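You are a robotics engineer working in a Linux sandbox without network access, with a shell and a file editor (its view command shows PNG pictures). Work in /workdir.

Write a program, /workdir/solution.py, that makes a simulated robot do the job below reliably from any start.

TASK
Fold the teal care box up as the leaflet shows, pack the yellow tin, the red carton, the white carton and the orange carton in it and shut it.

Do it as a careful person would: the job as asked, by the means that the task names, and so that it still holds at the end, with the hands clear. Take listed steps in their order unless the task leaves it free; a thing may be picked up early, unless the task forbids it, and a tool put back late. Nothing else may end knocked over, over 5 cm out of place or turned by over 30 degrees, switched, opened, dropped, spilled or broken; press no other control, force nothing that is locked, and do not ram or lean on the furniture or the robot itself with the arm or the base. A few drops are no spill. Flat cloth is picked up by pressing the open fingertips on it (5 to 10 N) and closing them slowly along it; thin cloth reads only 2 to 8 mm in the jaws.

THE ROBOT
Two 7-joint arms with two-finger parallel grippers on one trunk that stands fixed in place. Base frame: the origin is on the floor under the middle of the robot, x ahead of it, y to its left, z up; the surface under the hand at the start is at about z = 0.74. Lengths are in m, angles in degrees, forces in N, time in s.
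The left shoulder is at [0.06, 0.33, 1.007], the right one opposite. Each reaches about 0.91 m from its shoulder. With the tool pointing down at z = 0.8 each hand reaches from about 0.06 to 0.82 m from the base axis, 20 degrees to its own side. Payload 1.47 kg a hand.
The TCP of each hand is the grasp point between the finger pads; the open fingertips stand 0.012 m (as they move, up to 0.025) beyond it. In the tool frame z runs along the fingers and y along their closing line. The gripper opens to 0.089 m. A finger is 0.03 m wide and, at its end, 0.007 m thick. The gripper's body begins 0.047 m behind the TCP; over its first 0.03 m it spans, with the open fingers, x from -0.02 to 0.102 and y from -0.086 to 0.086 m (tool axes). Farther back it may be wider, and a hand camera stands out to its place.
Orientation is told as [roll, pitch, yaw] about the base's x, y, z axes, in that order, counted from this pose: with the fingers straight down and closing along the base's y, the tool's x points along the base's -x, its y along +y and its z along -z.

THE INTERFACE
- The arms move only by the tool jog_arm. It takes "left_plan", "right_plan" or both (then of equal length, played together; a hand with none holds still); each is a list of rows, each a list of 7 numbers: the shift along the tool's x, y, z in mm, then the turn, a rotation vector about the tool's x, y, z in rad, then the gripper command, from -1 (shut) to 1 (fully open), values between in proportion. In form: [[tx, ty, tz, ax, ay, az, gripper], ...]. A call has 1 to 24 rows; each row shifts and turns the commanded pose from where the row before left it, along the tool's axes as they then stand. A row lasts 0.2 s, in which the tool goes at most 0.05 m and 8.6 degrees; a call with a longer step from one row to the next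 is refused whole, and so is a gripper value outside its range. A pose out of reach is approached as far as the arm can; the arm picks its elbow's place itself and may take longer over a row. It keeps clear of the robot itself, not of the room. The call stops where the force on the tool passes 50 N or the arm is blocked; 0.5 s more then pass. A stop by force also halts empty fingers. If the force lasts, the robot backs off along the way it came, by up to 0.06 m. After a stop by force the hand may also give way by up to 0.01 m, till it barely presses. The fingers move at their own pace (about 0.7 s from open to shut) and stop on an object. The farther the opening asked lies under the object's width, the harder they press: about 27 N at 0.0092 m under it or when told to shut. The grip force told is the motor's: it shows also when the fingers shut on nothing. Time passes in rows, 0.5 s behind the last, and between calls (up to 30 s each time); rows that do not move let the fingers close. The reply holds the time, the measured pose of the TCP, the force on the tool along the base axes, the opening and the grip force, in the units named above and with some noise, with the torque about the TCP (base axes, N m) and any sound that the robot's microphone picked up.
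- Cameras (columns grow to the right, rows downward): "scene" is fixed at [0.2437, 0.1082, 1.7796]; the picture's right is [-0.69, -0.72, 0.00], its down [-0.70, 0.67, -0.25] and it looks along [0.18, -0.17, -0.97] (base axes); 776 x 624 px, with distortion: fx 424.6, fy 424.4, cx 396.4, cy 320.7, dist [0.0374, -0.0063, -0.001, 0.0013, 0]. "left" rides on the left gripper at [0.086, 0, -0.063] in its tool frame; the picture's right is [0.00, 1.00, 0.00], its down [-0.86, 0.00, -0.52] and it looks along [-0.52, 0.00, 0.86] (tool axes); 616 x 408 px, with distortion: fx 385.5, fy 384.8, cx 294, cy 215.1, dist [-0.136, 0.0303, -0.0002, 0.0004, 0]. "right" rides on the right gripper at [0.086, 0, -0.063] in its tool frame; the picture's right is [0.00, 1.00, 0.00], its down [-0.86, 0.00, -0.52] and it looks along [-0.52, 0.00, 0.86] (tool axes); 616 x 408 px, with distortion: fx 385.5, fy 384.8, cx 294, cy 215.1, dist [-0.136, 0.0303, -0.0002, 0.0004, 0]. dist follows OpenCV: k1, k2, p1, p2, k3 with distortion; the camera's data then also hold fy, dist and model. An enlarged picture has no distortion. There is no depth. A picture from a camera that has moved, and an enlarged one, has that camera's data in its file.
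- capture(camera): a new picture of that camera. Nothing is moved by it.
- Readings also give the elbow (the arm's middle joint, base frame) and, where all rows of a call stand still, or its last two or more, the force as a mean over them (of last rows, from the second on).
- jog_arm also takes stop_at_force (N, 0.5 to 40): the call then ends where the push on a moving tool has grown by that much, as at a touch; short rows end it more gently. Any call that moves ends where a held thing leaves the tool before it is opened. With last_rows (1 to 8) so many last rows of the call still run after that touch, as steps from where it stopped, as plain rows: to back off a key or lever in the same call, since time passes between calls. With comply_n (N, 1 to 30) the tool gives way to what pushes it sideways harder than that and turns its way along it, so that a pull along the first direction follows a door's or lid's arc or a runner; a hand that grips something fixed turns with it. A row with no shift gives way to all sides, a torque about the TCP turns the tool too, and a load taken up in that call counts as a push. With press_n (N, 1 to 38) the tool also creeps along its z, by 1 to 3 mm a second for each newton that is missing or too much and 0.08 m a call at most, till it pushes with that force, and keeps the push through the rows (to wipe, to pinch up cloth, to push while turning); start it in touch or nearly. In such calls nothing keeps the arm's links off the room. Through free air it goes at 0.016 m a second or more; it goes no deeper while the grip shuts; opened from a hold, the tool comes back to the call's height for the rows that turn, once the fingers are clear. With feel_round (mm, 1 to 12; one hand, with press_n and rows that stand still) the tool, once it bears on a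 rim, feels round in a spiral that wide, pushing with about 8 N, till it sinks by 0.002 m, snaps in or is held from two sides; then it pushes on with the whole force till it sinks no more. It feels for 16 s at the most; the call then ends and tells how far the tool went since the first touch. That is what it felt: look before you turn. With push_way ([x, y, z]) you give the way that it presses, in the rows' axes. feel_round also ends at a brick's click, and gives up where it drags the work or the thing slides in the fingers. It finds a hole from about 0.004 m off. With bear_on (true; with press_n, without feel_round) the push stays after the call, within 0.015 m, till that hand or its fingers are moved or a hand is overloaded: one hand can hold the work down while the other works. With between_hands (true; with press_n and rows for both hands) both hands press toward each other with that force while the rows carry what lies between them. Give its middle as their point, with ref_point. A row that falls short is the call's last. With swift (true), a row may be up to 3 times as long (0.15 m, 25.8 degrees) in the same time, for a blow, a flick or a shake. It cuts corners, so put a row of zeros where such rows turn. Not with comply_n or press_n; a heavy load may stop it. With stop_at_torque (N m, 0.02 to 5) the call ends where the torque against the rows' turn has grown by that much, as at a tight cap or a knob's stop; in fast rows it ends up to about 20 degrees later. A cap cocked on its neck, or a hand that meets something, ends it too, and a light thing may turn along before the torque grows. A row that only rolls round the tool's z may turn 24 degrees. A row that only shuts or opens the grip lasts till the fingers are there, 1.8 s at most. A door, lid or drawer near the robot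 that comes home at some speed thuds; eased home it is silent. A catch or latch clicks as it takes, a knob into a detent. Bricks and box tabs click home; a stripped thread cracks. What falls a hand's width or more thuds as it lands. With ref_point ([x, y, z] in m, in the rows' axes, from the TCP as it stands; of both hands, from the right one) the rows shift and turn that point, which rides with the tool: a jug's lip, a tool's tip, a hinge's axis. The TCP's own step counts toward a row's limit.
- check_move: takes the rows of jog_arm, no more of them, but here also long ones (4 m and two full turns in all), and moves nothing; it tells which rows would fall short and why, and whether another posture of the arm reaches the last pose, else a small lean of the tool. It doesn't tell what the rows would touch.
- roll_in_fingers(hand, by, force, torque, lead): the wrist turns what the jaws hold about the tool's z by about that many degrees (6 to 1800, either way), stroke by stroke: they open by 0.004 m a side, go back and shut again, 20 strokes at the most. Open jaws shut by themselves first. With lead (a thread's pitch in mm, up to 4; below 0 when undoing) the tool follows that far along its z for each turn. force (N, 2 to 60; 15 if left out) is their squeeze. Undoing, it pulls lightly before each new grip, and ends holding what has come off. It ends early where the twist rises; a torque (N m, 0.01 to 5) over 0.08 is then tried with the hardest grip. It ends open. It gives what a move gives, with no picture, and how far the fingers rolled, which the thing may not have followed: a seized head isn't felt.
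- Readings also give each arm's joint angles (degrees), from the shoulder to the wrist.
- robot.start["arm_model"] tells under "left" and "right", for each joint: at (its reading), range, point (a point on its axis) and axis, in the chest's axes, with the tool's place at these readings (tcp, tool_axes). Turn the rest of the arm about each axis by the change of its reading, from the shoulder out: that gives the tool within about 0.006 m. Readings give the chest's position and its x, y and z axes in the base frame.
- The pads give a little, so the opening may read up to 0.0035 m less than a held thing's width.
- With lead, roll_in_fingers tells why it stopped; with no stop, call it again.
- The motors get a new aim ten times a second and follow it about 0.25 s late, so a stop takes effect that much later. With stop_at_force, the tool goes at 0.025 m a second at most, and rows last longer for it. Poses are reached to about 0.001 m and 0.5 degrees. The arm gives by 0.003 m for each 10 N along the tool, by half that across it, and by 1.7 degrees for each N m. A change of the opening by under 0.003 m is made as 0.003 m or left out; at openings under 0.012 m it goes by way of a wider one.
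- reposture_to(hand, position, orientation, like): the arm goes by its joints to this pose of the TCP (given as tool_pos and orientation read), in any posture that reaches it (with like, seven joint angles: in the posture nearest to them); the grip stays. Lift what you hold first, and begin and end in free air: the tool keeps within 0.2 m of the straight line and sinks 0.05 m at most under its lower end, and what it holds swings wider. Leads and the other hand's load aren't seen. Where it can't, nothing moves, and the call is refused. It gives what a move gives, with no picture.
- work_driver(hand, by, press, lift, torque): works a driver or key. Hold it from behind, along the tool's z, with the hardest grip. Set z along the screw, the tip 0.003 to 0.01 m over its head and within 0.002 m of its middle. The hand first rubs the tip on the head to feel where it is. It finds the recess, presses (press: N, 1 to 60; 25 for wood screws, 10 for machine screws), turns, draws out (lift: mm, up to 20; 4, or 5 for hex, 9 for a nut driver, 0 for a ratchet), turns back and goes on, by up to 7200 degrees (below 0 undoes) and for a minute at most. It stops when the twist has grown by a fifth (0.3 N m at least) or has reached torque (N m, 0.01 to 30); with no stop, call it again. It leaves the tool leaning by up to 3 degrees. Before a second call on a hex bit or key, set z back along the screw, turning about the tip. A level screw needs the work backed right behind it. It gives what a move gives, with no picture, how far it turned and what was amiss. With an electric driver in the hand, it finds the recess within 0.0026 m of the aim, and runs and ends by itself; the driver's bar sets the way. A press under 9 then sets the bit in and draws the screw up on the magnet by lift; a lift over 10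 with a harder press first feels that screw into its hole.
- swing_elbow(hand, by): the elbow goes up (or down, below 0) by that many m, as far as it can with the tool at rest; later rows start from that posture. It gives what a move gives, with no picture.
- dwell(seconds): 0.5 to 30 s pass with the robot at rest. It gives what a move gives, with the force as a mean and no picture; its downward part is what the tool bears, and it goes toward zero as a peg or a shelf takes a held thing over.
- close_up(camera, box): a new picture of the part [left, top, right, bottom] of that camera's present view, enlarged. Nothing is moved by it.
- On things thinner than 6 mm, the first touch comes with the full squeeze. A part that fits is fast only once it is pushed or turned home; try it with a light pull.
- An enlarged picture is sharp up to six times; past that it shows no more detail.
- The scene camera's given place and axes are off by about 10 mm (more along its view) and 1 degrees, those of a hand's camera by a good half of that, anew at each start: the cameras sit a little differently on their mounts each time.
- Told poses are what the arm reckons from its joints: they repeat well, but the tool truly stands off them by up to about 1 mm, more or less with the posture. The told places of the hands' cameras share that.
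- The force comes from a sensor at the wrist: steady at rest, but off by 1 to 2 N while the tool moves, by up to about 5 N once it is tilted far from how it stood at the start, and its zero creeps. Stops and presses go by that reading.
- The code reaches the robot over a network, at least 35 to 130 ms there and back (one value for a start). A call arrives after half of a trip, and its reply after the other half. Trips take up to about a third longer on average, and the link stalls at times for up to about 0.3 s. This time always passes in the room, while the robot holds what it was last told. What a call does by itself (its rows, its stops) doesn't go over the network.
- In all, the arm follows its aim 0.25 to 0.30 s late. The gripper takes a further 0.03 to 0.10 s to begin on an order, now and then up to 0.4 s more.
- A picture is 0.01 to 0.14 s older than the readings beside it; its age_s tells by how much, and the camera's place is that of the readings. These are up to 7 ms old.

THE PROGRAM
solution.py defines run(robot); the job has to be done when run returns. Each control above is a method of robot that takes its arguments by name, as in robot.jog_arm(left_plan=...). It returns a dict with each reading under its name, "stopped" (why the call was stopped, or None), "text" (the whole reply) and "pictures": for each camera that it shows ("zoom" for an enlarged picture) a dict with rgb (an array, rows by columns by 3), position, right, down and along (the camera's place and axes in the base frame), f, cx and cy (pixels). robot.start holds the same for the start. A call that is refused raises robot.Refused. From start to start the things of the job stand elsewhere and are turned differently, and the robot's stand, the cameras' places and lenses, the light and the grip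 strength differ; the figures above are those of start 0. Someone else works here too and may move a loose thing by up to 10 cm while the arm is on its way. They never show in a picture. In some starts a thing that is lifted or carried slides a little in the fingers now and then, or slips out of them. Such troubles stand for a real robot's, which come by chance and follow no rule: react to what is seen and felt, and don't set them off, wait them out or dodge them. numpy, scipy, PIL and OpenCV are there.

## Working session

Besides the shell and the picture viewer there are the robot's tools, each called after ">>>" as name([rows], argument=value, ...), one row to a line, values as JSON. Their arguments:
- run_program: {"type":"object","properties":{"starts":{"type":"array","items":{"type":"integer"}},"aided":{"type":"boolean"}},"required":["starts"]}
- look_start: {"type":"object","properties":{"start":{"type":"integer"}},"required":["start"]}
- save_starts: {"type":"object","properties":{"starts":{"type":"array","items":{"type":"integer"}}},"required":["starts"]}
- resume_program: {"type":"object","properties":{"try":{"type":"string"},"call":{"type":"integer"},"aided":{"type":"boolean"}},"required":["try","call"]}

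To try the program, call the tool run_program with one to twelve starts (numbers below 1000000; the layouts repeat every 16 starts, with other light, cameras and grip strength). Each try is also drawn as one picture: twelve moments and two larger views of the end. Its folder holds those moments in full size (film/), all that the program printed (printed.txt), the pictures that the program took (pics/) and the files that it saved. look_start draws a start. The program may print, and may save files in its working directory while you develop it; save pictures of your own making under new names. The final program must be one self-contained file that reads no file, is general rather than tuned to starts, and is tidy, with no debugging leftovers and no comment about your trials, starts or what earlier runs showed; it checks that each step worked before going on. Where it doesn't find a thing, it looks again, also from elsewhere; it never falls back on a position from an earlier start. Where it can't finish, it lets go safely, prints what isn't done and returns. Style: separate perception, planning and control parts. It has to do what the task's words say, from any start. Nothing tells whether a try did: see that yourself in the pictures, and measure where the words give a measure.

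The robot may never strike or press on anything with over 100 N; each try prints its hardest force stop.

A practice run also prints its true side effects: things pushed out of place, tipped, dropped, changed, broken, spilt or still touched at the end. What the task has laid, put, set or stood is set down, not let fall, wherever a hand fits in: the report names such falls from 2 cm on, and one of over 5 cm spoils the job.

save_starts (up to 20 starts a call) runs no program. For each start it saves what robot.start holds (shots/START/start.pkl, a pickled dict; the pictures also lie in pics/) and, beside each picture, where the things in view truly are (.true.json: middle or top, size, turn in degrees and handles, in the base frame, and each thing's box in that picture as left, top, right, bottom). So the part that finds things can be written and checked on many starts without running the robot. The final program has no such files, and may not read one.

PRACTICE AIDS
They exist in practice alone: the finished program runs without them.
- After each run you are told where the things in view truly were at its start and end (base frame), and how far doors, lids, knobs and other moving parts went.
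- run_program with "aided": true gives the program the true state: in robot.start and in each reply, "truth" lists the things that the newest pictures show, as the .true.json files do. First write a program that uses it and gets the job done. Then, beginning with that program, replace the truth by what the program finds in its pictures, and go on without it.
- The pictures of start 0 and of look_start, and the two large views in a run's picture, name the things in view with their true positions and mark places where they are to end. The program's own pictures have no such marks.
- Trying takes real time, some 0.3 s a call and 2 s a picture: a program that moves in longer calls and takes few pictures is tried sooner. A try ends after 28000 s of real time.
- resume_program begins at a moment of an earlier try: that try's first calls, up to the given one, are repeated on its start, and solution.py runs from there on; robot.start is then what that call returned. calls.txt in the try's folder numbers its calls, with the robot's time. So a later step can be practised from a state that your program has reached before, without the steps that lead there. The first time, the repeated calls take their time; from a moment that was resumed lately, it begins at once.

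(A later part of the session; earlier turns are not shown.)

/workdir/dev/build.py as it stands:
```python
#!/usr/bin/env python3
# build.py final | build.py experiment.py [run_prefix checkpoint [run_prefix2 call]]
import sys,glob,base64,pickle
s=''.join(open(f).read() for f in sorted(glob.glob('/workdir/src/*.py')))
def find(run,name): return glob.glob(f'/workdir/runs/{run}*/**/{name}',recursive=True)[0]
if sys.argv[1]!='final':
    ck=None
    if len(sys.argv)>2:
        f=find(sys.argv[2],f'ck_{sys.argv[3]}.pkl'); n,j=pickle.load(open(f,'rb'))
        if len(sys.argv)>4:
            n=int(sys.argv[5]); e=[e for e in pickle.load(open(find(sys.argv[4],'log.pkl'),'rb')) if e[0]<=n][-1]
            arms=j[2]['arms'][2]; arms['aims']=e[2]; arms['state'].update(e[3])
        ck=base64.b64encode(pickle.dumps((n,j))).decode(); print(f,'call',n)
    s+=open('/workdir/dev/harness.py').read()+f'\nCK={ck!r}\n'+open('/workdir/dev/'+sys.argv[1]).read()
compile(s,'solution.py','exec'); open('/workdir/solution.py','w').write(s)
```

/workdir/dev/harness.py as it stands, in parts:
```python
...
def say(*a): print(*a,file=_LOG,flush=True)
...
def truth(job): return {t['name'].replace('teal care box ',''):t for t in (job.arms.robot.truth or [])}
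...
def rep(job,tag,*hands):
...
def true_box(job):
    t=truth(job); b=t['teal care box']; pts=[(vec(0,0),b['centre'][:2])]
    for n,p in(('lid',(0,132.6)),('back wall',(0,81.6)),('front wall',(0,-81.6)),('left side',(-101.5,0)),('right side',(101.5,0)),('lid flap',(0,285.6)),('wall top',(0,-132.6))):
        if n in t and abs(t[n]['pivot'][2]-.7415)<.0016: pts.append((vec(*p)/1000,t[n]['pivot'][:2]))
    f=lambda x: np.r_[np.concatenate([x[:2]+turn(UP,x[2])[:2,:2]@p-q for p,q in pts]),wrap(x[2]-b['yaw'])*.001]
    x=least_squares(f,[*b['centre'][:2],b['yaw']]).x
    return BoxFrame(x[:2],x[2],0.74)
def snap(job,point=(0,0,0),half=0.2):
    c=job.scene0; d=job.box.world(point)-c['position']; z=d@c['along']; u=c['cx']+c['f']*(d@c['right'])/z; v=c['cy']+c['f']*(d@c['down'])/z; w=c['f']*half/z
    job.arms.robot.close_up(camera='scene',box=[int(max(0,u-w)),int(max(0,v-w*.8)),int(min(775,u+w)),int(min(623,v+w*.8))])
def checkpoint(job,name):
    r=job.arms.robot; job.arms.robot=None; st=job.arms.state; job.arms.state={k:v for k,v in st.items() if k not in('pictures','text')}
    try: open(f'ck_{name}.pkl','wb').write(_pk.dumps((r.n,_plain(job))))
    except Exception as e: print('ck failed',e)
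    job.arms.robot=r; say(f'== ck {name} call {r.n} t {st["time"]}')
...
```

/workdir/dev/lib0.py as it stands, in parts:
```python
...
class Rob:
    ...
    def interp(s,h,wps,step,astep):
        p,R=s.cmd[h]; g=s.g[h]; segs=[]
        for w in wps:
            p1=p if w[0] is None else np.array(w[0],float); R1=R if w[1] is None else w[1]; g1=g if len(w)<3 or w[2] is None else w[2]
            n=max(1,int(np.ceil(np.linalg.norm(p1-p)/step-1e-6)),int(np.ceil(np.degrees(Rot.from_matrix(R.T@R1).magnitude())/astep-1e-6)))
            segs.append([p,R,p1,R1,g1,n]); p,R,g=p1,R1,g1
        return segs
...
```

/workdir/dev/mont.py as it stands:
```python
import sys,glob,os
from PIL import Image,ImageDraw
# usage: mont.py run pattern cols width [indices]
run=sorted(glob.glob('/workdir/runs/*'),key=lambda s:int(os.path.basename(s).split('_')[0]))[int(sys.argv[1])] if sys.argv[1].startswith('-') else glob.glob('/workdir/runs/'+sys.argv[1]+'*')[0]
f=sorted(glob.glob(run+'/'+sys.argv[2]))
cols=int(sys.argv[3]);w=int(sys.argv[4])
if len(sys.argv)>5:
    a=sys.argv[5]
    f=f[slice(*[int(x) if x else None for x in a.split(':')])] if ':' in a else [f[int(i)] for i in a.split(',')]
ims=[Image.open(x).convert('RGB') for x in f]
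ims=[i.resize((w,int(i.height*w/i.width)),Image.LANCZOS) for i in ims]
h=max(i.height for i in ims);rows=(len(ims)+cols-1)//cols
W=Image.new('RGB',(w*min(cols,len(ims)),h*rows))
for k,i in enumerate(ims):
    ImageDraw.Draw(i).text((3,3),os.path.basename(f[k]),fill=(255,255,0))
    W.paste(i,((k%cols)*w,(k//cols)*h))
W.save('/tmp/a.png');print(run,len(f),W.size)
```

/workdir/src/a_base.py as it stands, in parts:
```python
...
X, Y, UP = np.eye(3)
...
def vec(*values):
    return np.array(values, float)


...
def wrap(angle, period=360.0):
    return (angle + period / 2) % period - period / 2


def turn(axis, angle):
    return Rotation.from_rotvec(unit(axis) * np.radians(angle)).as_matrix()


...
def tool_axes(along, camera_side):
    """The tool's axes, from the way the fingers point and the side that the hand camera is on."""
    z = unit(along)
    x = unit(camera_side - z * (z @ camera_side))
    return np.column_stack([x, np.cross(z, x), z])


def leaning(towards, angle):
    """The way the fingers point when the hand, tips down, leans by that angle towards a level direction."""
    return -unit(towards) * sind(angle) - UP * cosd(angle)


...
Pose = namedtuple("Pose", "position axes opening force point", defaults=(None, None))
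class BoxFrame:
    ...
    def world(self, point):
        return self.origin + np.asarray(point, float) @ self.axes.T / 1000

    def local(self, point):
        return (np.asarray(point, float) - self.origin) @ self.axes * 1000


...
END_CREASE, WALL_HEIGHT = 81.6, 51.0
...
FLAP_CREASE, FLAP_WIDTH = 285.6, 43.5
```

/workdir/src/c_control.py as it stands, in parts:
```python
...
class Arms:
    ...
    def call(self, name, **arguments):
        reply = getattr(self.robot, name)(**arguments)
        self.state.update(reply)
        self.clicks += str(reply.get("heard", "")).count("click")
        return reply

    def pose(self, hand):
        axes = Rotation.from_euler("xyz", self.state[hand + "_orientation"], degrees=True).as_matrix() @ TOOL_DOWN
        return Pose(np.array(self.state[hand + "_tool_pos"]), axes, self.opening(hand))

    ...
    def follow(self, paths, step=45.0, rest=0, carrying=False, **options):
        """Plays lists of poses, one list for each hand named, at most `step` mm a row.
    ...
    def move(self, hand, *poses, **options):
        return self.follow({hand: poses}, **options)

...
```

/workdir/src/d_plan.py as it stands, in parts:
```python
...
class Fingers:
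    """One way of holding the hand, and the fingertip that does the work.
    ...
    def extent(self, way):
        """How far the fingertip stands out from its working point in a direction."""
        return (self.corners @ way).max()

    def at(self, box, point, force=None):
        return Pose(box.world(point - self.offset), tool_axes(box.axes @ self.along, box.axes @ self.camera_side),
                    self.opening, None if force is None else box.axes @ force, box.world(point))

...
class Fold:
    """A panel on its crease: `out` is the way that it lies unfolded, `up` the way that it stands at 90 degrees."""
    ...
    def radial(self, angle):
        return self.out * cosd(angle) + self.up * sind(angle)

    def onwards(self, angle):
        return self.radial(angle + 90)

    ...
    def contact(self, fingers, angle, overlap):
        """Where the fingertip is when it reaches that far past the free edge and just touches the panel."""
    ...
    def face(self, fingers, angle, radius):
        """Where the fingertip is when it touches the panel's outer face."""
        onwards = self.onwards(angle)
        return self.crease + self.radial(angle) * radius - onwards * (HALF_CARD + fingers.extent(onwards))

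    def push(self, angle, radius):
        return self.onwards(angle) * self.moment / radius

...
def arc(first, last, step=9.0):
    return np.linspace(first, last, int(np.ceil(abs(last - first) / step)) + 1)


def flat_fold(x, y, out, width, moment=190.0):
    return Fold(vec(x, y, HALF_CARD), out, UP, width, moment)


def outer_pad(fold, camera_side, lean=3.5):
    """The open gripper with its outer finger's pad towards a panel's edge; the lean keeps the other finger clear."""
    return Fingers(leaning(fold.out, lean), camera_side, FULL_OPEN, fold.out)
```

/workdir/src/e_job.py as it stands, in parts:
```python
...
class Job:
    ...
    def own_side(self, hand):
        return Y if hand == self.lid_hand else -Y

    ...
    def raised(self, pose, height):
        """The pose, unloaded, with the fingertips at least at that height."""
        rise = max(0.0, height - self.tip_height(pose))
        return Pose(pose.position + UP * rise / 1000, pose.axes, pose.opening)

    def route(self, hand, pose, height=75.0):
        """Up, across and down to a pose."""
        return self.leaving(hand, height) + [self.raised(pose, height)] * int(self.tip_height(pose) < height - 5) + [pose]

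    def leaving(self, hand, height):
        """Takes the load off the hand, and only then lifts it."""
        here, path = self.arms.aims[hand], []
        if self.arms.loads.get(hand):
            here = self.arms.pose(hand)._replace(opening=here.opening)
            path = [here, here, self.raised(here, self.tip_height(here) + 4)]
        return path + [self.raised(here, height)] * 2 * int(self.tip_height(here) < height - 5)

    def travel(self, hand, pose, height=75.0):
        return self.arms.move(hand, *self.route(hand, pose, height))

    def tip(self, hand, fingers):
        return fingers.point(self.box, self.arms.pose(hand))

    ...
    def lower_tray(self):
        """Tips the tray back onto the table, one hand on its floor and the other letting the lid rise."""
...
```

>>> resume_program(try="045_start3", call=105, aided=true)

```text
start 3: the program ran to its end; ended at 268 s after 21 calls; force stops 0; side effects: care box lid is still touched; picture: runs/046_start3/film.png
truly, at the start (base frame, m): teal care box middle [0.612, -0.19, 0.741], turned 3.0 degrees; yellow tin middle [0.72, 0.224, 0.75], turned 55.0 degrees; teal care box inside top [0.612, -0.188, 0.743], turned 3.0 degrees; red carton middle [0.524, 0.265, 0.75], turned 102.0 degrees; white carton middle [0.505, -0.397, 0.749], turned 117.0 degrees; orange carton middle [0.712, -0.453, 0.75], turned 111.0 degrees; teal care box left front ear middle [0.49, -0.304, 0.741], turned to -0.0 degrees (shut 90.0, open 0.0); teal care box inner wall middle [0.62, -0.354, 0.741], turned to -0.0 degrees (shut 90.0, open 0.0); teal care box wall top middle [0.619, -0.326, 0.741], turned to -0.0 degrees (shut 90.0, open 0.0); teal care box front wall middle [0.617, -0.297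, 0.741], turned to -0.0 degrees (shut 90.0, open 0.0); teal care box left lid wing middle [0.485, 0.017, 0.741], turned to 0.0 degrees (shut 90.0, open 0.0); teal care box lid flap middle [0.597, 0.116, 0.741], turned to 0.0 degrees (shut 90.0, open 0.0); teal care box left side middle [0.485, -0.196, 0.741], turned to 0.0 degrees (shut 90.0, open 0.0); teal care box lid middle [0.602, 0.019, 0.741], turned to 0.0 degrees (shut 90.0, open 0.0); teal care box left back ear middle [0.48, -0.09, 0.741], turned to 0.0 degrees (shut 90.0, open 0.0); teal care box right front ear middle [0.744, -0.291, 0.741], turned to -0.0 degrees (shut 90.0, open 0.0)
truly, at the end (base frame, m): teal care box middle [0.583, -0.138, 0.741], turned 2.0 degrees; yellow tin middle [0.72, 0.224, 0.75], turned 55.0 degrees; red carton middle [0.524, 0.265, 0.75], turned 102.0 degrees; white carton middle [0.505, -0.397, 0.749], turned 117.0 degrees; orange carton middle [0.712, -0.453, 0.75], turned 111.0 degrees; teal care box lid flap middle [0.585, -0.199, 0.835], turned to 92.5 degrees (shut 90.0, open 0.0); teal care box wall top middle [0.586, -0.217, 0.793], turned to 85.9 degrees (shut 90.0, open 0.0); teal care box lid middle [0.583, -0.122, 0.824], turned to 71.0 degrees (shut 90.0, open 0.0); teal care box front wall middle [0.586, -0.22, 0.767], turned to 89.5 degrees (shut 90.0, open 0.0); teal care box inner wall middle [0.585, -0.213, 0.768], turned to 93.3 degrees (shut 90.0, open 0.0); teal care box right front ear middle [0.658, -0.214, 0.767], turned to 89.6 degrees (shut 90.0, open 0.0); teal care box left front ear middle [0.513, -0.218, 0.767], turned to 89.6 degrees (shut 90.0, open 0.0); teal care box right lid wing middle [0.679, -0.13, 0.807], turned to 92.6 degrees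 (shut 90.0, open 0.0); teal care box left lid wing middle [0.487, -0.135, 0.807], turned to 92.2 degrees (shut 90.0, open 0.0); teal care box right side middle [0.685, -0.135, 0.767], turned to 89.6 degrees (shut 90.0, open 0.0); teal care box left side middle [0.482, -0.141, 0.767], turned to 89.6 degrees (shut 90.0, open 0.0)
truly, parts that move: teal care box left front ear turns from 90 (shut) to 0 (open) degrees: -0 at the start, -0 to 89.6 on the way, 89.6 at the end; teal care box inner wall turns from 90 (shut) to 0 (open) degrees: -0 at the start, -0 to 93.3 on the way, 93.3 at the end; teal care box wall top turns from 90 (shut) to 0 (open) degrees: -0 at the start, -0 to 85.9 on the way, 85.9 at the end; teal care box front wall turns from 90 (shut) to 0 (open) degrees: -0 at the start, -0 to 89.5 on the way, 89.5 at the end; teal care box left lid wing turns from 90 (shut) to 0 (open) degrees: 0 at the start, 0 to 92.3 on the way, 92.2 at the end; teal care box lid flap turns from 90 (shut) to 0 (open) degrees: 0 at the start, 0 to 108 on the way, 92.5 at the end; teal care box left side turns from 90 (shut) to 0 (open) degrees: 0 at the start, 0 to 89.6 on the way, 89.6 at the end; teal care box lid turns from 90 (shut) to 0 (open) degrees: 0 at the start, -0.8 to 92.8 on the way, 71 at the end
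```

```bash
cd /workdir; dev/l 1
```

```text
/workdir/runs/046_start3
106 238s  |F [0.3 -81.8 59.8] F[0.0 0.0 0.0] w0 | bw=26 fw=89 iw=93 lbe=88 lw=92 ls=89 flap=93 rbe=89 rw=93 rs=89 wt=86 d[0 0] 0
107 239s  |F [-0.8 -81.9 53.0] F[0.3 -0.6 15.7] w0 |
108 242s  |L [0.8 281.1 22.5] F[0.5 0.2 -0.2] w0 |
109 247s  |L [0.7 -23.0 128.2] F[1.2 1.4 0.3] w0 | bw=90 lbe=90 lid=54 d[0 0] 0 tilt1
== ck near call 109 t 246.6
110 248s  |L [1.2 -29.1 119.4] F[1.1 1.0 1.0] w0 | lid=59 d[0 0] 0
111 249s  |L [1.2 -33.5 110.5] F[1.6 1.7 1.4] w0 | lid=64 flap=96
112 250s  |L [1.2 -38.6 99.7] F[1.0 1.3 0.9] w0 | lid=69 flap=104
113 251s  |L [1.3 -42.1 89.4] F[1.1 1.2 1.2] w0 | lid=74 flap=106
114 252s  |L [1.1 -44.2 79.5] F[1.1 0.5 2.1] w0 | lid=79 flap=108
115 253s  |L [1.7 -45.6 69.5] F[0.9 2.4 2.9] w0 | bw=88 lid=86
== ck nearer call 115 t 252.8
117 256s  |F [-0.2 -122.1 57.8] F[0.3 -0.0 -0.1] w0 | lfe=90 flap=93 rfe=90 d[-1 0] -1
118 257s  |L [1.2 -47.0 62.7] F[0.5 0.2 1.0] w0 | lid=89
119 258s  |L [1.3 -47.8 56.8] F[1.4 -0.5 1.5] w0 | bw=89 lid=91
120 259s  |L [0.5 -46.8 52.2] F[0.1 0.8 8.3] w0 | lid=93 d[-1 2] -1
== ck pressed call 120 t 258.8
121 260s  |L [1.2 -47.3 56.3] F[0.9 -0.2 0.8] w0 | lid=91 d[-2 2] 0
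122 261s  |L [1.4 -47.2 61.3] F[0.8 0.2 0.4] w0 | lid=89
123 262s  |L [1.1 -47.4 71.8] F[0.7 0.3 0.8] w0 | bw=88 lid=86
124 264s  |L [1.2 -47.7 116.2] F[0.6 0.3 -0.1] w0 | bw=85 lid=71
125 267s  |
```

```bash
cd /workdir
cat > dev/x11.py <<'E'
def shut(job):
    a=job.arms; F,L=job.front_hand,job.lid_hand; B=job.box
    fg=Fingers(leaning(-Y,40),X)
    spot=vec(0,-79,54.3+fg.extent(-UP)-.6)
    job.travel(F,fg.at(B,spot+UP*5)); a.move(F,fg.at(B,spot),fg.at(B,spot,-UP*18),step=6)
    lf=Fingers(leaning(Y,45),X)
    both=flat_fold(0,END_CREASE,Y,204)
    a.move(L,Fingers(leaning(Y,20),X).at(B,vec(0,345,170)),lf.at(B,vec(0,345,50)),lf.at(B,both.contact(lf,10,15)))
    lid=Fold(vec(0,END_CREASE,52.5),Y,UP,153,170)
    a.move(L,*[lf.at(B,both.contact(lf,t,18)) for t in arc(12,90,8)],*[lf.at(B,lid.face(lf,t,np.interp(t,[100,135],[130,75]))) for t in arc(95,135,8)])
    checkpoint(job,'near')
    tf=Fingers(leaning(-Y,52),X)
    a.move(F,*job.leaving(F,62),tf.at(B,vec(0,-120,105)))
    def pose_l(t,s=65): return lf.at(B,lid.face(lf,t,s),lid.push(t,s))
    def pose_f(t,phi,r,push=0):
        flap=Fold(lid.crease+lid.radial(t)*153,lid.radial(t),lid.onwards(t),43.5,200)
        return tf.at(B,flap.face(tf,phi,r),flap.onwards(phi)*push)
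    a.move(L,*[pose_l(t) for t in arc(140,156,4)])
    checkpoint(job,'ready')
    a.move(F,pose_f(156,35,36))
    for rng in((40,65),(70,80),(85,92),(96,102)):
        a.move(F,*[pose_f(156,p,np.interp(p,[50,100],[37,32]),max(0,p-50)/10) for p in arc(*rng,6)],step=8)
    snap(job,(0,0,50),.15)
    for t,r in((160,32),(163.5,31),(166,25),(168,20)):
        a.follow({L:[pose_l(t)],F:[pose_f(t,102-(t-156)*.1,r,5)]},step=5)
    checkpoint(job,'tucked')
    a.follow({L:[pose_l(171)],F:[tf.at(B,vec(0,-82,68))]},step=5)
    for t in(175,180): a.move(L,pose_l(t),step=5)
    a.move(L,lf.at(B,lid.face(lf,182,65),-UP*14),step=5)
    checkpoint(job,'pressed')
    for z in (0,5,15,60): a.move(L,lf.at(B,lid.face(lf,180,65)+UP*z),step=8)
    a.call('dwell',seconds=5)
    snap(job,(0,0,50),.15); rep(job,'end')
def experiment(job):
    a=job.arms; F,L=job.front_hand,job.lid_hand; B=job.box
    fold=flat_fold(0,FLAP_CREASE,Y,FLAP_WIDTH,200); pad=outer_pad(fold,X)
    clear = fold.crease + fold.out * fold.width * 0.9 + UP * (fold.width + 8)
    a.move(L,pad.at(B, clear - UP * 14), pad.at(B, clear))
    job.lower_tray()
    job.box=B=true_box(job); checkpoint(job,'lowered')
    shut(job)
E
python3 dev/build.py x11.py 044 wings 044 97
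```

```text
/workdir/runs/044_start3/ck_wings.pkl call 97
```

>>> resume_program(try="044_start3", call=97, aided=true)

```text
start 3: the program ran to its end; ended at 269 s after 32 calls; force stops 0; side effects: care box flap is still touched; picture: runs/047_start3/film.png
truly, at the start (base frame, m): teal care box middle [0.612, -0.19, 0.741], turned 3.0 degrees; yellow tin middle [0.72, 0.224, 0.75], turned 55.0 degrees; teal care box inside top [0.612, -0.188, 0.743], turned 3.0 degrees; red carton middle [0.524, 0.265, 0.75], turned 102.0 degrees; white carton middle [0.505, -0.397, 0.749], turned 117.0 degrees; orange carton middle [0.712, -0.453, 0.75], turned 111.0 degrees; teal care box left front ear middle [0.49, -0.304, 0.741], turned to -0.0 degrees (shut 90.0, open 0.0); teal care box inner wall middle [0.62, -0.354, 0.741], turned to -0.0 degrees (shut 90.0, open 0.0); teal care box wall top middle [0.619, -0.326, 0.741], turned to -0.0 degrees (shut 90.0, open 0.0); teal care box front wall middle [0.617, -0.297, 0.741], turned to -0.0 degrees (shut 90.0, open 0.0); teal care box left lid wing middle [0.485, 0.017, 0.741], turned to 0.0 degrees (shut 90.0, open 0.0); teal care box lid flap middle [0.597, 0.116, 0.741], turned to 0.0 degrees (shut 90.0, open 0.0); teal care box left side middle [0.485, -0.196, 0.741], turned to 0.0 degrees (shut 90.0, open 0.0); teal care box lid middle [0.602, 0.019, 0.741], turned to 0.0 degrees (shut 90.0, open 0.0); teal care box left back ear middle [0.48, -0.09, 0.741], turned to 0.0 degrees (shut 90.0, open 0.0); teal care box right front ear middle [0.744, -0.291, 0.741], turned to -0.0 degrees (shut 90.0, open 0.0)
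truly, at the end (base frame, m): teal care box middle [0.584, -0.121, 0.741], turned 2.0 degrees; yellow tin middle [0.72, 0.224, 0.75], turned 55.0 degrees; red carton middle [0.524, 0.265, 0.75], turned 102.0 degrees; white carton middle [0.505, -0.397, 0.749], turned 117.0 degrees; orange carton middle [0.712, -0.453, 0.75], turned 111.0 degrees; teal care box lid flap middle [0.587, -0.209, 0.809], turned to 33.0 degrees (shut 90.0, open 0.0); teal care box wall top middle [0.586, -0.2, 0.793], turned to 86.4 degrees (shut 90.0, open 0.0); teal care box front wall middle [0.586, -0.203, 0.767], turned to 89.4 degrees (shut 90.0, open 0.0); teal care box lid middle [0.584, -0.114, 0.805], turned to 81.8 degrees (shut 90.0, open 0.0); teal care box inner wall middle [0.586, -0.196, 0.768], turned to 92.8 degrees (shut 90.0, open 0.0); teal care box right front ear middle [0.659, -0.198, 0.767], turned to 89.6 degrees (shut 90.0, open 0.0); teal care box left front ear middle [0.514, -0.202, 0.767], turned to 89.6 degrees (shut 90.0, open 0.0); teal care box back wall middle [0.582, -0.039, 0.767], turned to 88.7 degrees (shut 90.0, open 0.0); teal care box right lid wing middle [0.68, -0.118, 0.786], turned to 92.6 degrees (shut 90.0, open 0.0); teal care box left lid wing middle [0.488, -0.123, 0.786], turned to 92.2 degrees (shut 90.0, open 0.0); teal care box right back ear middle [0.655, -0.041, 0.767], turned to 89.9 degrees (shut 90.0, open 0.0)
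truly, parts that move: teal care box left front ear turns from 90 (shut) to 0 (open) degrees: -0 at the start, -0 to 89.6 on the way, 89.6 at the end; teal care box inner wall turns from 90 (shut) to 0 (open) degrees: -0 at the start, -0 to 92.8 on the way, 92.8 at the end; teal care box wall top turns from 90 (shut) to 0 (open) degrees: -0 at the start, -0 to 86.4 on the way, 86.4 at the end; teal care box front wall turns from 90 (shut) to 0 (open) degrees: -0 at the start, -0 to 90.5 on the way, 89.4 at the end; teal care box left lid wing turns from 90 (shut) to 0 (open) degrees: 0 at the start, 0 to 172 on the way, 92.2 at the end; teal care box lid flap turns from 90 (shut) to 0 (open) degrees: 0 at the start, 0 to 99.7 on the way, 33 at the end; teal care box left side turns from 90 (shut) to 0 (open) degrees: 0 at the start, 0 to 89 on the way, 89 at the end; teal care box lid turns from 90 (shut) to 0 (open) degrees: 0 at the start, -0.9 to 88.2 on the way, 81.8 at the end
```

```bash
cd /workdir; dev/l 1
```

```text
/workdir/runs/047_start3
98 217s  |L [0.5 279.9 54.6] F[0.4 0.5 0.2] w88 | bw=30 fw=89 lbe=88 lw=92 ls=89 flap=49 rbe=89 rw=93 rs=89 wt=86 d[0 10] 1 tilt30
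99 219s hold<lower_tray |L [0.5 219.5 6.2] F[0.5 0.7 0.3] w0 |
100 220s hold<lower_tray |L [1.0 219.7 3.0] F[-0.4 1.1 8.8] w0 |
101 223s lower_tray |F [-0.6 20.5 78.5] F[0.0 0.2 0.3] w0 | d[0 10] 1 tilt29
102 226s lower_tray |L [1.0 182.1 95.7] F[-0.2 0.5 0.6] w0 |F [0.1 -17.2 5.5] F[0.3 0.2 1.0] w0 | bw=27 d[1 -1] 1
103 228s lower_tray |L [1.3 180.7 175.4] F[0.4 -0.0 0.4] w0 |F [0.3 -17.4 79.7] F[-0.1 -0.2 0.2] w0 |
== ck lowered call 103 t 227.9
104 230s  |F [0.0 -78.0 61.5] F[0.2 -0.2 -0.2] w0 | d[0 0] 0
105 232s  |F [-0.9 -79.8 53.0] F[0.2 -2.1 13.9] w0 | d[0 1] 0
106 234s  |L [0.9 281.7 14.7] F[1.2 0.4 0.1] w0 | d[0 2] 0
107 238s  |L [-0.2 29.8 106.9] F[-0.1 0.7 1.9] w0 | bw=90 lbe=90 lid=49 d[-1 9] 0
== ck near call 107 t 238.5
108 241s  |F [-0.3 -118.2 104.9] F[0.2 0.1 -0.3] w0 | lid=46 d[0 5] -1
109 243s  |L [-0.5 23.6 79.3] F[0.1 0.4 2.2] w0 | lid=68 d[-1 3] -1
== ck ready call 109 t 242.9
110 244s  |F [0.3 -94.0 111.5] F[-0.4 -0.2 -0.3] w0 |
111 246s  |F [-0.3 -84.4 92.0] F[-0.1 -0.9 0.4] w0 | flap=55
112 248s  |F [-0.9 -75.0 86.2] F[-0.3 -0.3 0.4] w0 | lid=71 flap=59 d[-1 10] -1
113 249s  |F [-0.9 -68.6 84.4] F[0.3 -1.0 0.1] w0 | lid=73 d[-1 14] 0
114 250s  |F [-1.2 -62.6 83.4] F[0.2 -1.4 0.3] w0 | bw=89 lid=74 d[-1 18] 0
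116 251s  |L [-0.3 21.4 75.7] F[1.2 0.3 -0.1] w0 |F [-0.7 -64.5 72.7] F[-0.3 -0.4 0.4] w0 | iw=93 lfe=90 lid=77 flap=57 rfe=90 d[-1 19] 0
117 252s  |L [-0.3 20.3 71.6] F[0.6 0.4 0.0] w0 |F [-0.3 -66.0 65.2] F[0.2 -0.3 0.5] w0 | bw=90 lid=79
118 253s  |L [-0.3 19.8 69.0] F[1.2 0.6 1.3] w0 |F [-0.8 -65.9 63.8] F[0.1 -0.5 -0.1] w0 | lid=81 flap=52
119 254s  |L [-0.5 19.3 67.5] F[0.9 0.2 1.6] w0 |F [-0.5 -66.9 64.0] F[-0.0 -0.1 -0.2] w0 | flap=49
== ck tucked call 119 t 254.0
120 255s  |L [-0.3 18.4 64.0] F[1.4 0.2 1.8] w0 |F [0.0 -81.4 67.4] F[0.1 0.1 -0.3] w0 | lid=85 flap=47
121 256s  |L [-0.1 18.3 61.8] F[0.1 1.2 4.2] w0 | lid=86 flap=37
122 257s  |L [0.9 17.4 60.8] F[-1.1 2.4 10.5] w0 | flap=28 d[0 18] 0
123 258s  |L [0.9 17.4 58.7] F[-1.3 2.8 21.8] w0 | lid=88 flap=6
== ck pressed call 123 t 258.4
124 259s  |L [0.8 17.2 59.6] F[0.4 1.2 5.7] w0 | flap=13
125 260s  |L [-0.0 17.3 61.0] F[1.6 -0.1 1.0] w0 | flap=25 d[0 19] 0
126 261s  |L [0.3 16.9 70.9] F[1.0 0.3 0.0] w0 | bw=89 lid=82 flap=32
127 263s  |L [0.2 17.1 116.4] F[1.0 0.2 0.1] w0 |
128 269s  |
129 269s end |
```

```bash
cd /workdir
ls runs/036*/pics runs/010*/pics | head -60; python3 dev/mont.py 036 'pics/*.png' 3 520 0:6
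```

```text
runs/010_start3/pics:
000_left.json
000_left.png
000_right.json
000_right.png
000_scene.json
000_scene.png
004_scene.json
004_scene.png
012_right.json
012_right.png
015_right.json
015_right.png
017_right.json
017_right.png
020_right.json
020_right.png
022_left.json
022_left.png
025_left.json
025_left.png

runs/036_start3/pics:
065_right.json
065_right.png
067_right.json
067_right.png
070_right.json
070_right.png
/workdir/runs/036_start3 3 (1560, 344)
```

View /tmp/a.png

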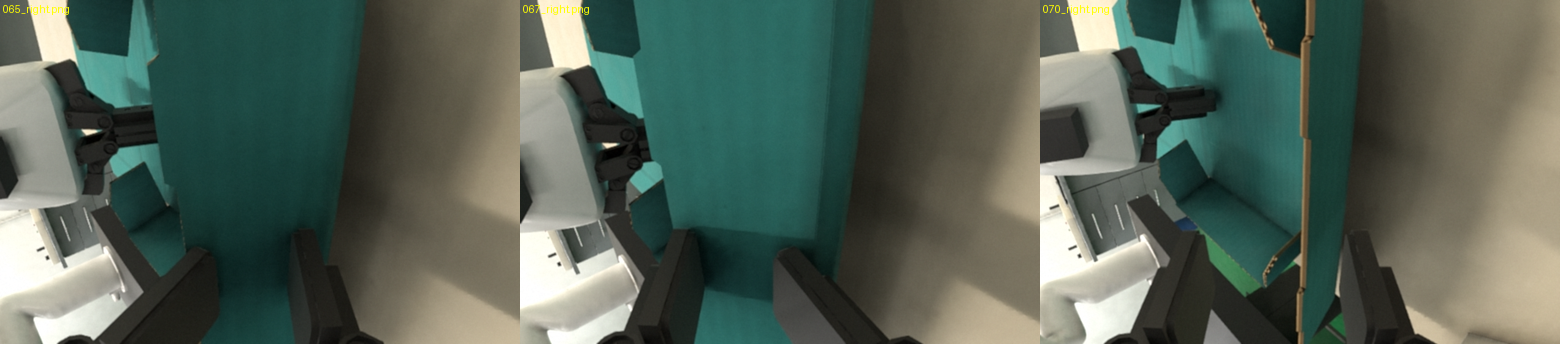

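```bash
cd /workdir; cat > dev/x12.py <<'E'
def experiment(job):
    a=job.arms; F,L=job.front_hand,job.lid_hand; B=job.box
    a.move(F,job.raised(a.aims[F],150),Fingers(leaning(-Y,59),-Y).at(B,vec(-60,-20,260)))
    for w in (0,42,60,88.7):
        a.move(L,Pose(B.world(vec(-60,100,190)),tool_axes(-UP,B.axes@Y),w),rest=3)
        a.call('capture',camera=F)
        say(w,a.pose(L))
E
python3 dev/build.py x12.py 047 lowered
```

```text
/workdir/runs/047_start3/ck_lowered.pkl call 103
```

>>> resume_program(try="047_start3", call=103, aided=false)

```text
start 3: the program ran to its end; ended at 241 s after 9 calls; force stops 0; side effects: none; picture: runs/048_start3/film.png
truly, at the start (base frame, m): teal care box middle [0.612, -0.19, 0.741], turned 3.0 degrees; yellow tin middle [0.72, 0.224, 0.75], turned 55.0 degrees; teal care box inside top [0.612, -0.188, 0.743], turned 3.0 degrees; red carton middle [0.524, 0.265, 0.75], turned 102.0 degrees; white carton middle [0.505, -0.397, 0.749], turned 117.0 degrees; orange carton middle [0.712, -0.453, 0.75], turned 111.0 degrees; teal care box left front ear middle [0.49, -0.304, 0.741], turned to -0.0 degrees (shut 90.0, open 0.0); teal care box inner wall middle [0.62, -0.354, 0.741], turned to -0.0 degrees (shut 90.0, open 0.0); teal care box wall top middle [0.619, -0.326, 0.741], turned to -0.0 degrees (shut 90.0, open 0.0); teal care box front wall middle [0.617, -0.297, 0.741], turned to -0.0 degrees (shut 90.0, open 0.0); teal care box left lid wing middle [0.485, 0.017, 0.741], turned to 0.0 degrees (shut 90.0, open 0.0); teal care box lid flap middle [0.597, 0.116, 0.741], turned to 0.0 degrees (shut 90.0, open 0.0); teal care box left side middle [0.485, -0.196, 0.741], turned to 0.0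 degrees (shut 90.0, open 0.0); teal care box lid middle [0.602, 0.019, 0.741], turned to 0.0 degrees (shut 90.0, open 0.0); teal care box left back ear middle [0.48, -0.09, 0.741], turned to 0.0 degrees (shut 90.0, open 0.0); teal care box right front ear middle [0.744, -0.291, 0.741], turned to -0.0 degrees (shut 90.0, open 0.0)
truly, at the end (base frame, m): teal care box middle [0.585, -0.14, 0.741], turned 2.0 degrees; yellow tin middle [0.72, 0.224, 0.75], turned 55.0 degrees; teal care box inside top [0.585, -0.138, 0.743], turned 2.0 degrees; red carton middle [0.524, 0.265, 0.75], turned 102.0 degrees; white carton middle [0.505, -0.397, 0.749], turned 117.0 degrees; orange carton middle [0.712, -0.453, 0.75], turned 111.0 degrees; teal care box left lid wing middle [0.483, 0.048, 0.817], turned to 92.3 degrees (shut 90.0, open 0.0); teal care box left back ear middle [0.509, -0.063, 0.767], turned to 88.4 degrees (shut 90.0, open 0.0); teal care box lid middle [0.579, 0.056, 0.798], turned to -0.8 degrees (shut 90.0, open 0.0); teal care box back wall middle [0.582, -0.036, 0.753], turned to 26.7 degrees (shut 90.0, open 0.0); teal care box left side middle [0.483, -0.143, 0.767], turned to 89.0 degrees (shut 90.0, open 0.0); teal care box lid flap middle [0.577, 0.13, 0.852], turned to 48.5 degrees (shut 90.0, open 0.0); teal care box right back ear middle [0.656, -0.06, 0.767], turned to 89.3 degrees (shut 90.0, open 0.0); teal care box right lid wing middle [0.676, 0.053, 0.817], turned to 92.7 degrees (shut 90.0, open 0.0); teal care box wall top middle [0.587, -0.219, 0.793], turned to 85.8 degrees (shut 90.0, open 0.0); teal care box inner wall middle [0.587, -0.215, 0.768], turned to 93.3 degrees (shut 90.0, open 0.0)
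truly, parts that move: teal care box left front ear turns from 90 (shut) to 0 (open) degrees: -0 at the start, -0 to -0 on the way, -0 at the end; teal care box inner wall turns from 90 (shut) to 0 (open) degrees: -0 at the start, -0 to 93.3 on the way, 93.3 at the end; teal care box wall top turns from 90 (shut) to 0 (open) degrees: -0 at the start, -0 to 85.8 on the way, 85.8 at the end; teal care box front wall turns from 90 (shut) to 0 (open) degrees: -0 at the start, -0 to 89.4 on the way, 89.4 at the end; teal care box left lid wing turns from 90 (shut) to 0 (open) degrees: 0 at the start, 0 to 92.3 on the way, 92.3 at the end; teal care box lid flap turns from 90 (shut) to 0 (open) degrees: 0 at the start, 0 to 99.7 on the way, 48.5 at the end; teal care box left side turns from 90 (shut) to 0 (open) degrees: 0 at the start, 0 to 89 on the way, 89 at the end; teal care box lid turns from 90 (shut) to 0 (open) degrees: 0 at the start, -0.8 to 0.2 on the way, -0.8 at the end
```

```bash
cd /workdir; dev/l 1; python3 dev/mont.py 048 'pics/*right.png' 2 700
```

```text
/workdir/runs/048_start3
104 231s  |F [-60.0 -19.1 259.1] F[0.2 -0.1 -0.2] w0 |
105 235s  |L [-59.9 100.4 164.8] F[0.3 -0.0 0.2] w0 |
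0 Pose(position=array([ 0.5, -0. ,  0.9]), axes=array([[-0.,  1.,  0.],
       [ 1.,  0., -0.],
       [-0.,  0., -1.]]), opening=0.0, force=None, point=None)
107 237s  |L [-59.9 100.4 165.4] F[0.3 -0.0 0.4] w42 |
42 Pose(position=array([ 0.5, -0. ,  0.9]), axes=array([[-0.,  1.,  0.],
       [ 1.,  0., -0.],
       [-0., -0., -1.]]), opening=42.0, force=None, point=None)
109 238s  |L [-59.9 100.4 168.4] F[0.2 0.2 0.3] w60 |
60 Pose(position=array([ 0.5, -0. ,  0.9]), axes=array([[-0.,  1.,  0.],
       [ 1.,  0., -0.],
       [-0., -0., -1.]]), opening=60.400000000000006, force=None, point=None)
111 240s  |L [-59.9 100.4 177.0] F[0.2 0.2 0.3] w89 |
88.7 Pose(position=array([ 0.5, -0. ,  0.9]), axes=array([[-0.,  1.,  0.],
       [ 1.,  0., -0.],
       [-0., -0., -1.]]), opening=88.7, force=None, point=None)
/workdir/runs/048_start3 4 (1400, 926)
```

View /tmp/a.png

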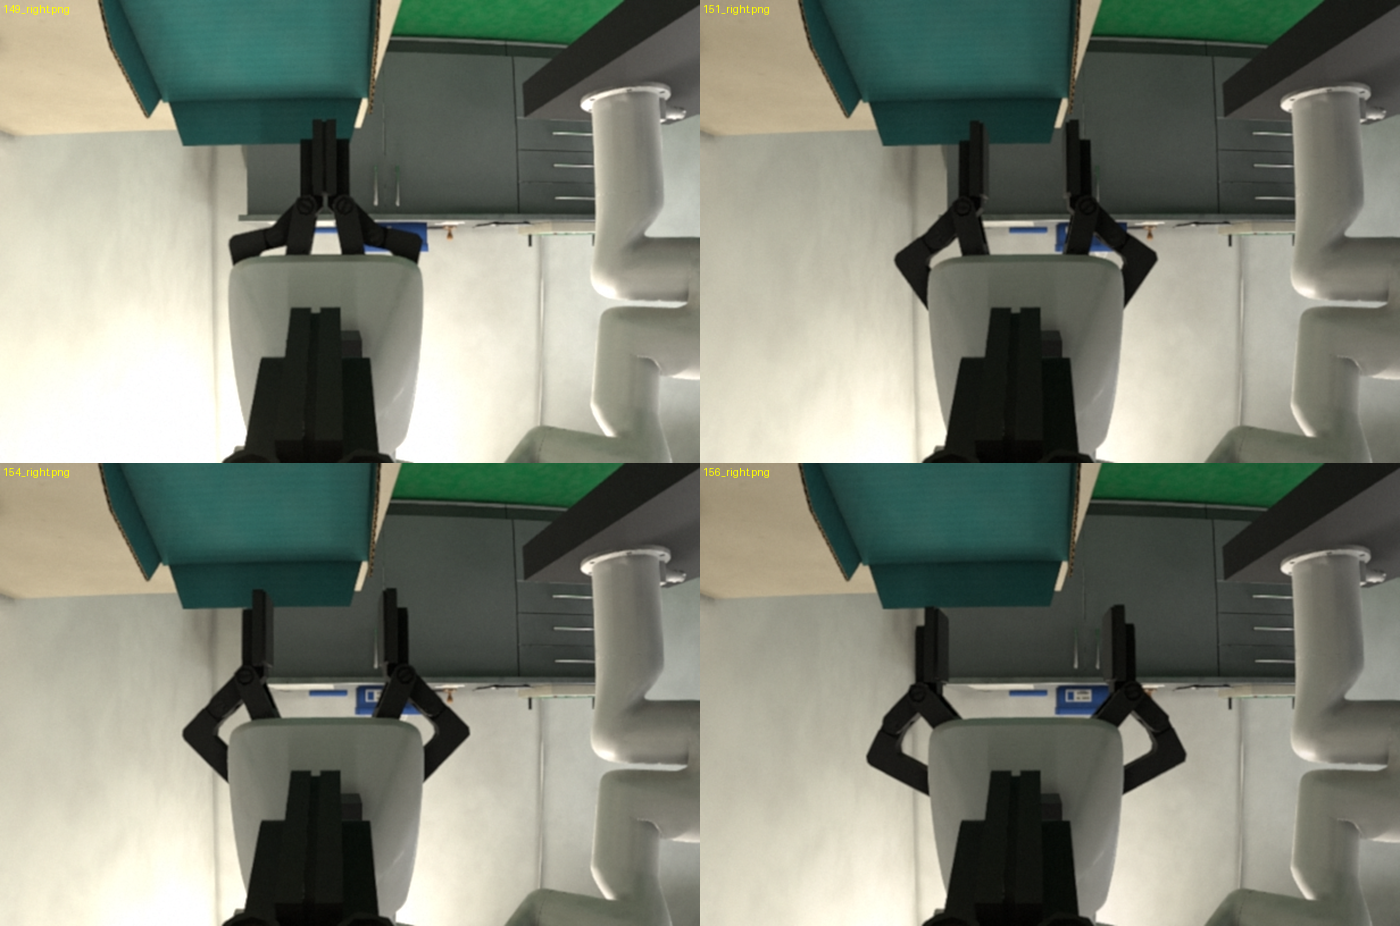

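```bash
cd /workdir
cat > dev/x11.py <<'E'
ITEMS={'yellow tin':(52,52,20),'red carton':(70,42,20),'white carton':(80,36,18),'orange carton':(60,34,20)}
def pack(job,T):
    a=job.arms; B=job.box
    for name,x,off in(('yellow tin',46,36),('red carton',-45,31),('white carton',-42,33),('orange carton',48,33)):
        t=T[name]; hand='left' if t['centre'][1]>0 else 'right'; l,w,h=ITEMS[name]
        own=job.own_side(hand)
        yaw=wrap(t['yaw'],180); cam=B.axes.T@turn(UP,yaw)@X if name!='yellow tin' else own
        p=B.local(t['centre']); p[2]=4
        g=Fingers(-UP,cam,w)
        job.travel(hand,g.at(B,p)._replace(opening=w+26),100)
        a.move(hand,g.at(B,p)._replace(opening=w-9),rest=1)
        d=Fingers(-UP,X if name!='yellow tin' else own,w); q=vec(x,1.65+own[1]*off,7)
        a.move(hand,*job.route(hand,d.at(B,q+UP*6)._replace(opening=w-9),90),carrying=True)
        a.move(hand,d.at(B,q)._replace(opening=w-9),step=4)
        a.move(hand,d.at(B,q)._replace(opening=w+7),rest=1)
        a.move(hand,d.at(B,q+UP*85)._replace(opening=w+7))
        if x==-45 or x==48: a.move(hand,Fingers(-UP,X).at(B,vec(0,0,175)+own*190))
        say(name,B.local(truth(job)[name]['centre']) if name in truth(job) else None)
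def shut(job):
    a=job.arms; F,L=job.front_hand,job.lid_hand; B=job.box
    fg=Fingers(leaning(-Y,25),X)
    spot=vec(0,-76,54.3+fg.extent(-UP)-.6)
    job.travel(F,fg.at(B,spot+UP*5)); a.move(F,fg.at(B,spot),fg.at(B,spot,-UP*15),step=6)
    lf=Fingers(leaning(Y,45),X)
    both=flat_fold(0,END_CREASE,Y,204)
    a.move(L,Fingers(leaning(Y,20),X).at(B,vec(0,345,170)),lf.at(B,vec(0,345,50)),lf.at(B,both.contact(lf,10,15)))
    lid=Fold(vec(0,END_CREASE,52.5),Y,UP,153,170)
    a.move(L,*[lf.at(B,both.contact(lf,t,18)) for t in arc(12,90,8)],*[lf.at(B,lid.face(lf,t,np.interp(t,[100,125],[130,110]))) for t in arc(95,125,8)])
    checkpoint(job,'near')
    tf=Fingers(leaning(-Y,52),X)
    a.move(F,*job.leaving(F,62),tf.at(B,vec(0,-120,105)))
    def pose_l(t,s=110): return lf.at(B,lid.face(lf,t,s),lid.push(t,s))
    def pose_f(t,phi,r,push=0):
        flap=Fold(lid.crease+lid.radial(t)*153,lid.radial(t),lid.onwards(t),43.5,200)
        return tf.at(B,flap.face(tf,phi,r),flap.onwards(phi)*push)
    a.move(L,*[pose_l(t) for t in arc(130,154,6)])
    checkpoint(job,'ready')
    a.move(F,pose_f(150,35,26))
    a.move(F,pose_f(154,45,26),pose_f(157,57,26,1),step=5)
    back=vec(0,83.1+lf.extent(-Y),42)
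    a.move(L,lf.at(B,lid.face(lf,150,110)),lf.at(B,vec(0,95,85)),lf.at(B,back+Y*15))
    a.move(L,lf.at(B,back),step=5)
    checkpoint(job,'backed')
    for rng in((62,75),(80,90),(95,102)):
        a.follow({F:[pose_f(157,p,26,max(0,p-50)/7) for p in arc(*rng,6)],L:[lf.at(B,back,-Y*max(0,p-50)/7) for p in arc(*rng,6)]},step=8)
    for t in(160,163.5,167):
        a.move(F,pose_f(t,102-(t-157)*.1,26,7),step=5)
    checkpoint(job,'tucked')
    here=job.tip(F,tf)
    a.follow({F:[tf.at(B,here+vec(0,-12,1))],L:[lf.at(B,back)]},step=3)
    pf=Fingers(leaning(-Y,15),X)
    a.move(F,tf.at(B,vec(0,-90,115)),pf.at(B,vec(0,-50,115)))
    for z in (80,70,60): a.move(F,pf.at(B,vec(0,-50,z)),step=6)
    a.move(F,pf.at(B,vec(0,-50,54),-UP*10),step=5)
    checkpoint(job,'pressed')
    a.move(L,lf.at(B,back+Y*30),lf.at(B,back+Y*60+UP*80))
    for z in (56,62,120): a.move(F,pf.at(B,vec(0,-50,z)),step=12)
    a.call('dwell',seconds=10)
    snap(job,(0,0,50),.15); rep(job,'end')
def experiment(job):
    a=job.arms; F,L=job.front_hand,job.lid_hand; B=job.box
    T={'yellow tin':dict(centre=[0.72,0.224,0.75],yaw=55),'red carton':dict(centre=[0.524,0.265,0.75],yaw=102),'white carton':dict(centre=[0.505,-0.397,0.749],yaw=117),'orange carton':dict(centre=[0.712,-0.453,0.75],yaw=111)}
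    job_route=job.route
    job.route=lambda h,p,height=75: job_route(h,p,max(height,150) if h==L else height)
    pack(job,T)
    del job.route
    job.box=B=true_box(job); checkpoint(job,'packed'); snap(job)
    shut(job)
E
python3 dev/build.py x11.py 047 lowered
```

```text
/workdir/runs/047_start3/ck_lowered.pkl call 103
```

>>> resume_program(try="047_start3", call=103, aided=true)

```text
start 3: the program ran to its end; ended at 237 s after 3 calls; force stops 0; side effects: care wax is still touched; picture: runs/049_start3/film.png
truly, at the start (base frame, m): teal care box middle [0.612, -0.19, 0.741], turned 3.0 degrees; yellow tin middle [0.72, 0.224, 0.75], turned 55.0 degrees; teal care box inside top [0.612, -0.188, 0.743], turned 3.0 degrees; red carton middle [0.524, 0.265, 0.75], turned 102.0 degrees; white carton middle [0.505, -0.397, 0.749], turned 117.0 degrees; orange carton middle [0.712, -0.453, 0.75], turned 111.0 degrees; teal care box left front ear middle [0.49, -0.304, 0.741], turned to -0.0 degrees (shut 90.0, open 0.0); teal care box inner wall middle [0.62, -0.354, 0.741], turned to -0.0 degrees (shut 90.0, open 0.0); teal care box wall top middle [0.619, -0.326, 0.741], turned to -0.0 degrees (shut 90.0, open 0.0); teal care box front wall middle [0.617, -0.297, 0.741], turned to -0.0 degrees (shut 90.0, open 0.0); teal care box left lid wing middle [0.485, 0.017, 0.741], turned to 0.0 degrees (shut 90.0, open 0.0); teal care box lid flap middle [0.597, 0.116, 0.741], turned to 0.0 degrees (shut 90.0, open 0.0); teal care box left side middle [0.485, -0.196, 0.741], turned to 0.0 degrees (shut 90.0, open 0.0); teal care box lid middle [0.602, 0.019, 0.741], turned to 0.0 degrees (shut 90.0, open 0.0); teal care box left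 back ear middle [0.48, -0.09, 0.741], turned to 0.0 degrees (shut 90.0, open 0.0); teal care box right front ear middle [0.744, -0.291, 0.741], turned to -0.0 degrees (shut 90.0, open 0.0)
truly, at the end (base frame, m): teal care box middle [0.585, -0.14, 0.741], turned 2.0 degrees; teal care box inside top [0.585, -0.138, 0.743], turned 2.0 degrees; red carton middle [0.524, 0.265, 0.75], turned 102.0 degrees; white carton middle [0.505, -0.397, 0.749], turned 117.0 degrees; orange carton middle [0.712, -0.453, 0.75], turned 111.0 degrees; teal care box wall top middle [0.587, -0.219, 0.793], turned to 85.8 degrees (shut 90.0, open 0.0); teal care box inner wall middle [0.587, -0.215, 0.768], turned to 93.3 degrees (shut 90.0, open 0.0); teal care box front wall middle [0.587, -0.222, 0.767], turned to 89.4 degrees (shut 90.0, open 0.0); teal care box left side middle [0.483, -0.143, 0.767], turned to 89.0 degrees (shut 90.0, open 0.0); teal care box right side middle [0.687, -0.137, 0.767], turned to 89.0 degrees (shut 90.0, open 0.0); teal care box left back ear middle [0.509, -0.063, 0.767], turned to 88.4 degrees (shut 90.0, open 0.0); teal care box right back ear middle [0.656, -0.06, 0.767], turned to 89.3 degrees (shut 90.0, open 0.0); teal care box back wall middle [0.582, -0.036, 0.753], turned to 26.7 degrees (shut 90.0, open 0.0); teal care box lid middle [0.579, 0.056, 0.798], turned to -0.8 degrees (shut 90.0, open 0.0); teal care box left lid wing middle [0.483, 0.048, 0.817], turned to 92.3 degrees (shut 90.0, open 0.0); teal care box lid flap middle [0.577, 0.13, 0.852], turned to 48.5 degrees (shut 90.0, open 0.0)
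truly, parts that move: teal care box left front ear turns from 90 (shut) to 0 (open) degrees: -0 at the start, -0 to -0 on the way, -0 at the end; teal care box inner wall turns from 90 (shut) to 0 (open) degrees: -0 at the start, -0 to 93.3 on the way, 93.3 at the end; teal care box wall top turns from 90 (shut) to 0 (open) degrees: -0 at the start, -0 to 85.8 on the way, 85.8 at the end; teal care box front wall turns from 90 (shut) to 0 (open) degrees: -0 at the start, -0 to 89.4 on the way, 89.4 at the end; teal care box left lid wing turns from 90 (shut) to 0 (open) degrees: 0 at the start, 0 to 92.3 on the way, 92.3 at the end; teal care box lid flap turns from 90 (shut) to 0 (open) degrees: 0 at the start, 0 to 48.5 on the way, 48.5 at the end; teal care box left side turns from 90 (shut) to 0 (open) degrees: 0 at the start, 0 to 89 on the way, 89 at the end; teal care box lid turns from 90 (shut) to 0 (open) degrees: 0 at the start, -0.8 to 0 on the way, -0.8 at the end
Traceback (most recent call last):
  File "solution.py", line 692, in run
    try: experiment(job)
         ~~~~~~~~~~^^^^^
  File "solution.py", line 761, in experiment
    pack(job,T)
    ~~~~^^^^^^^
  File "solution.py", line 709, in pack
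    a.move(hand,*job.route(hand,d.at(B,q+UP*6)._replace(opening=w-9),90),carrying=True)
    ~~~~~~^^^^^^^^^^^^^^^^^^^^^^^^^^^^^^^^^^^^^^^^^^^^^^^^^^^^^^^^^^^^^^^^^^^^^^^^^^^^^
  File "solution.py", line 248, in move
    return self.follow({hand: poses}, **options)
           ~~~~~~~~~~~^^^^^^^^^^^^^^^^^^^^^^^^^^
  File "solution.py", line 222, in follow
    raise Trouble("a pose was out of the arm's reach")
<run_path>.Trouble: a pose was out of the arm's reach
```

```bash
cd /workdir; dev/l 1
```

```text
/workdir/runs/049_start3
104 232s  |L [146.5 360.3 11.2] F[0.0 0.3 0.5] w78 | bw=27 iw=93 lbe=88 ls=89 flap=48 rbe=89 rw=93 rs=89 wt=86 d[0 0] 0
105 234s  |L [145.4 360.7 3.7] F[0.5 -0.1 -0.3] w52 |
106 237s  |L [50.9 56.5 150.4] F[0.1 0.3 0.0] w52 | lw=92
   ! ['left hand out of reach, approached as far as the arm can: row 13 (row 13: the arm is stretched; short by 0.019 m and 0.0 degrees)']
```

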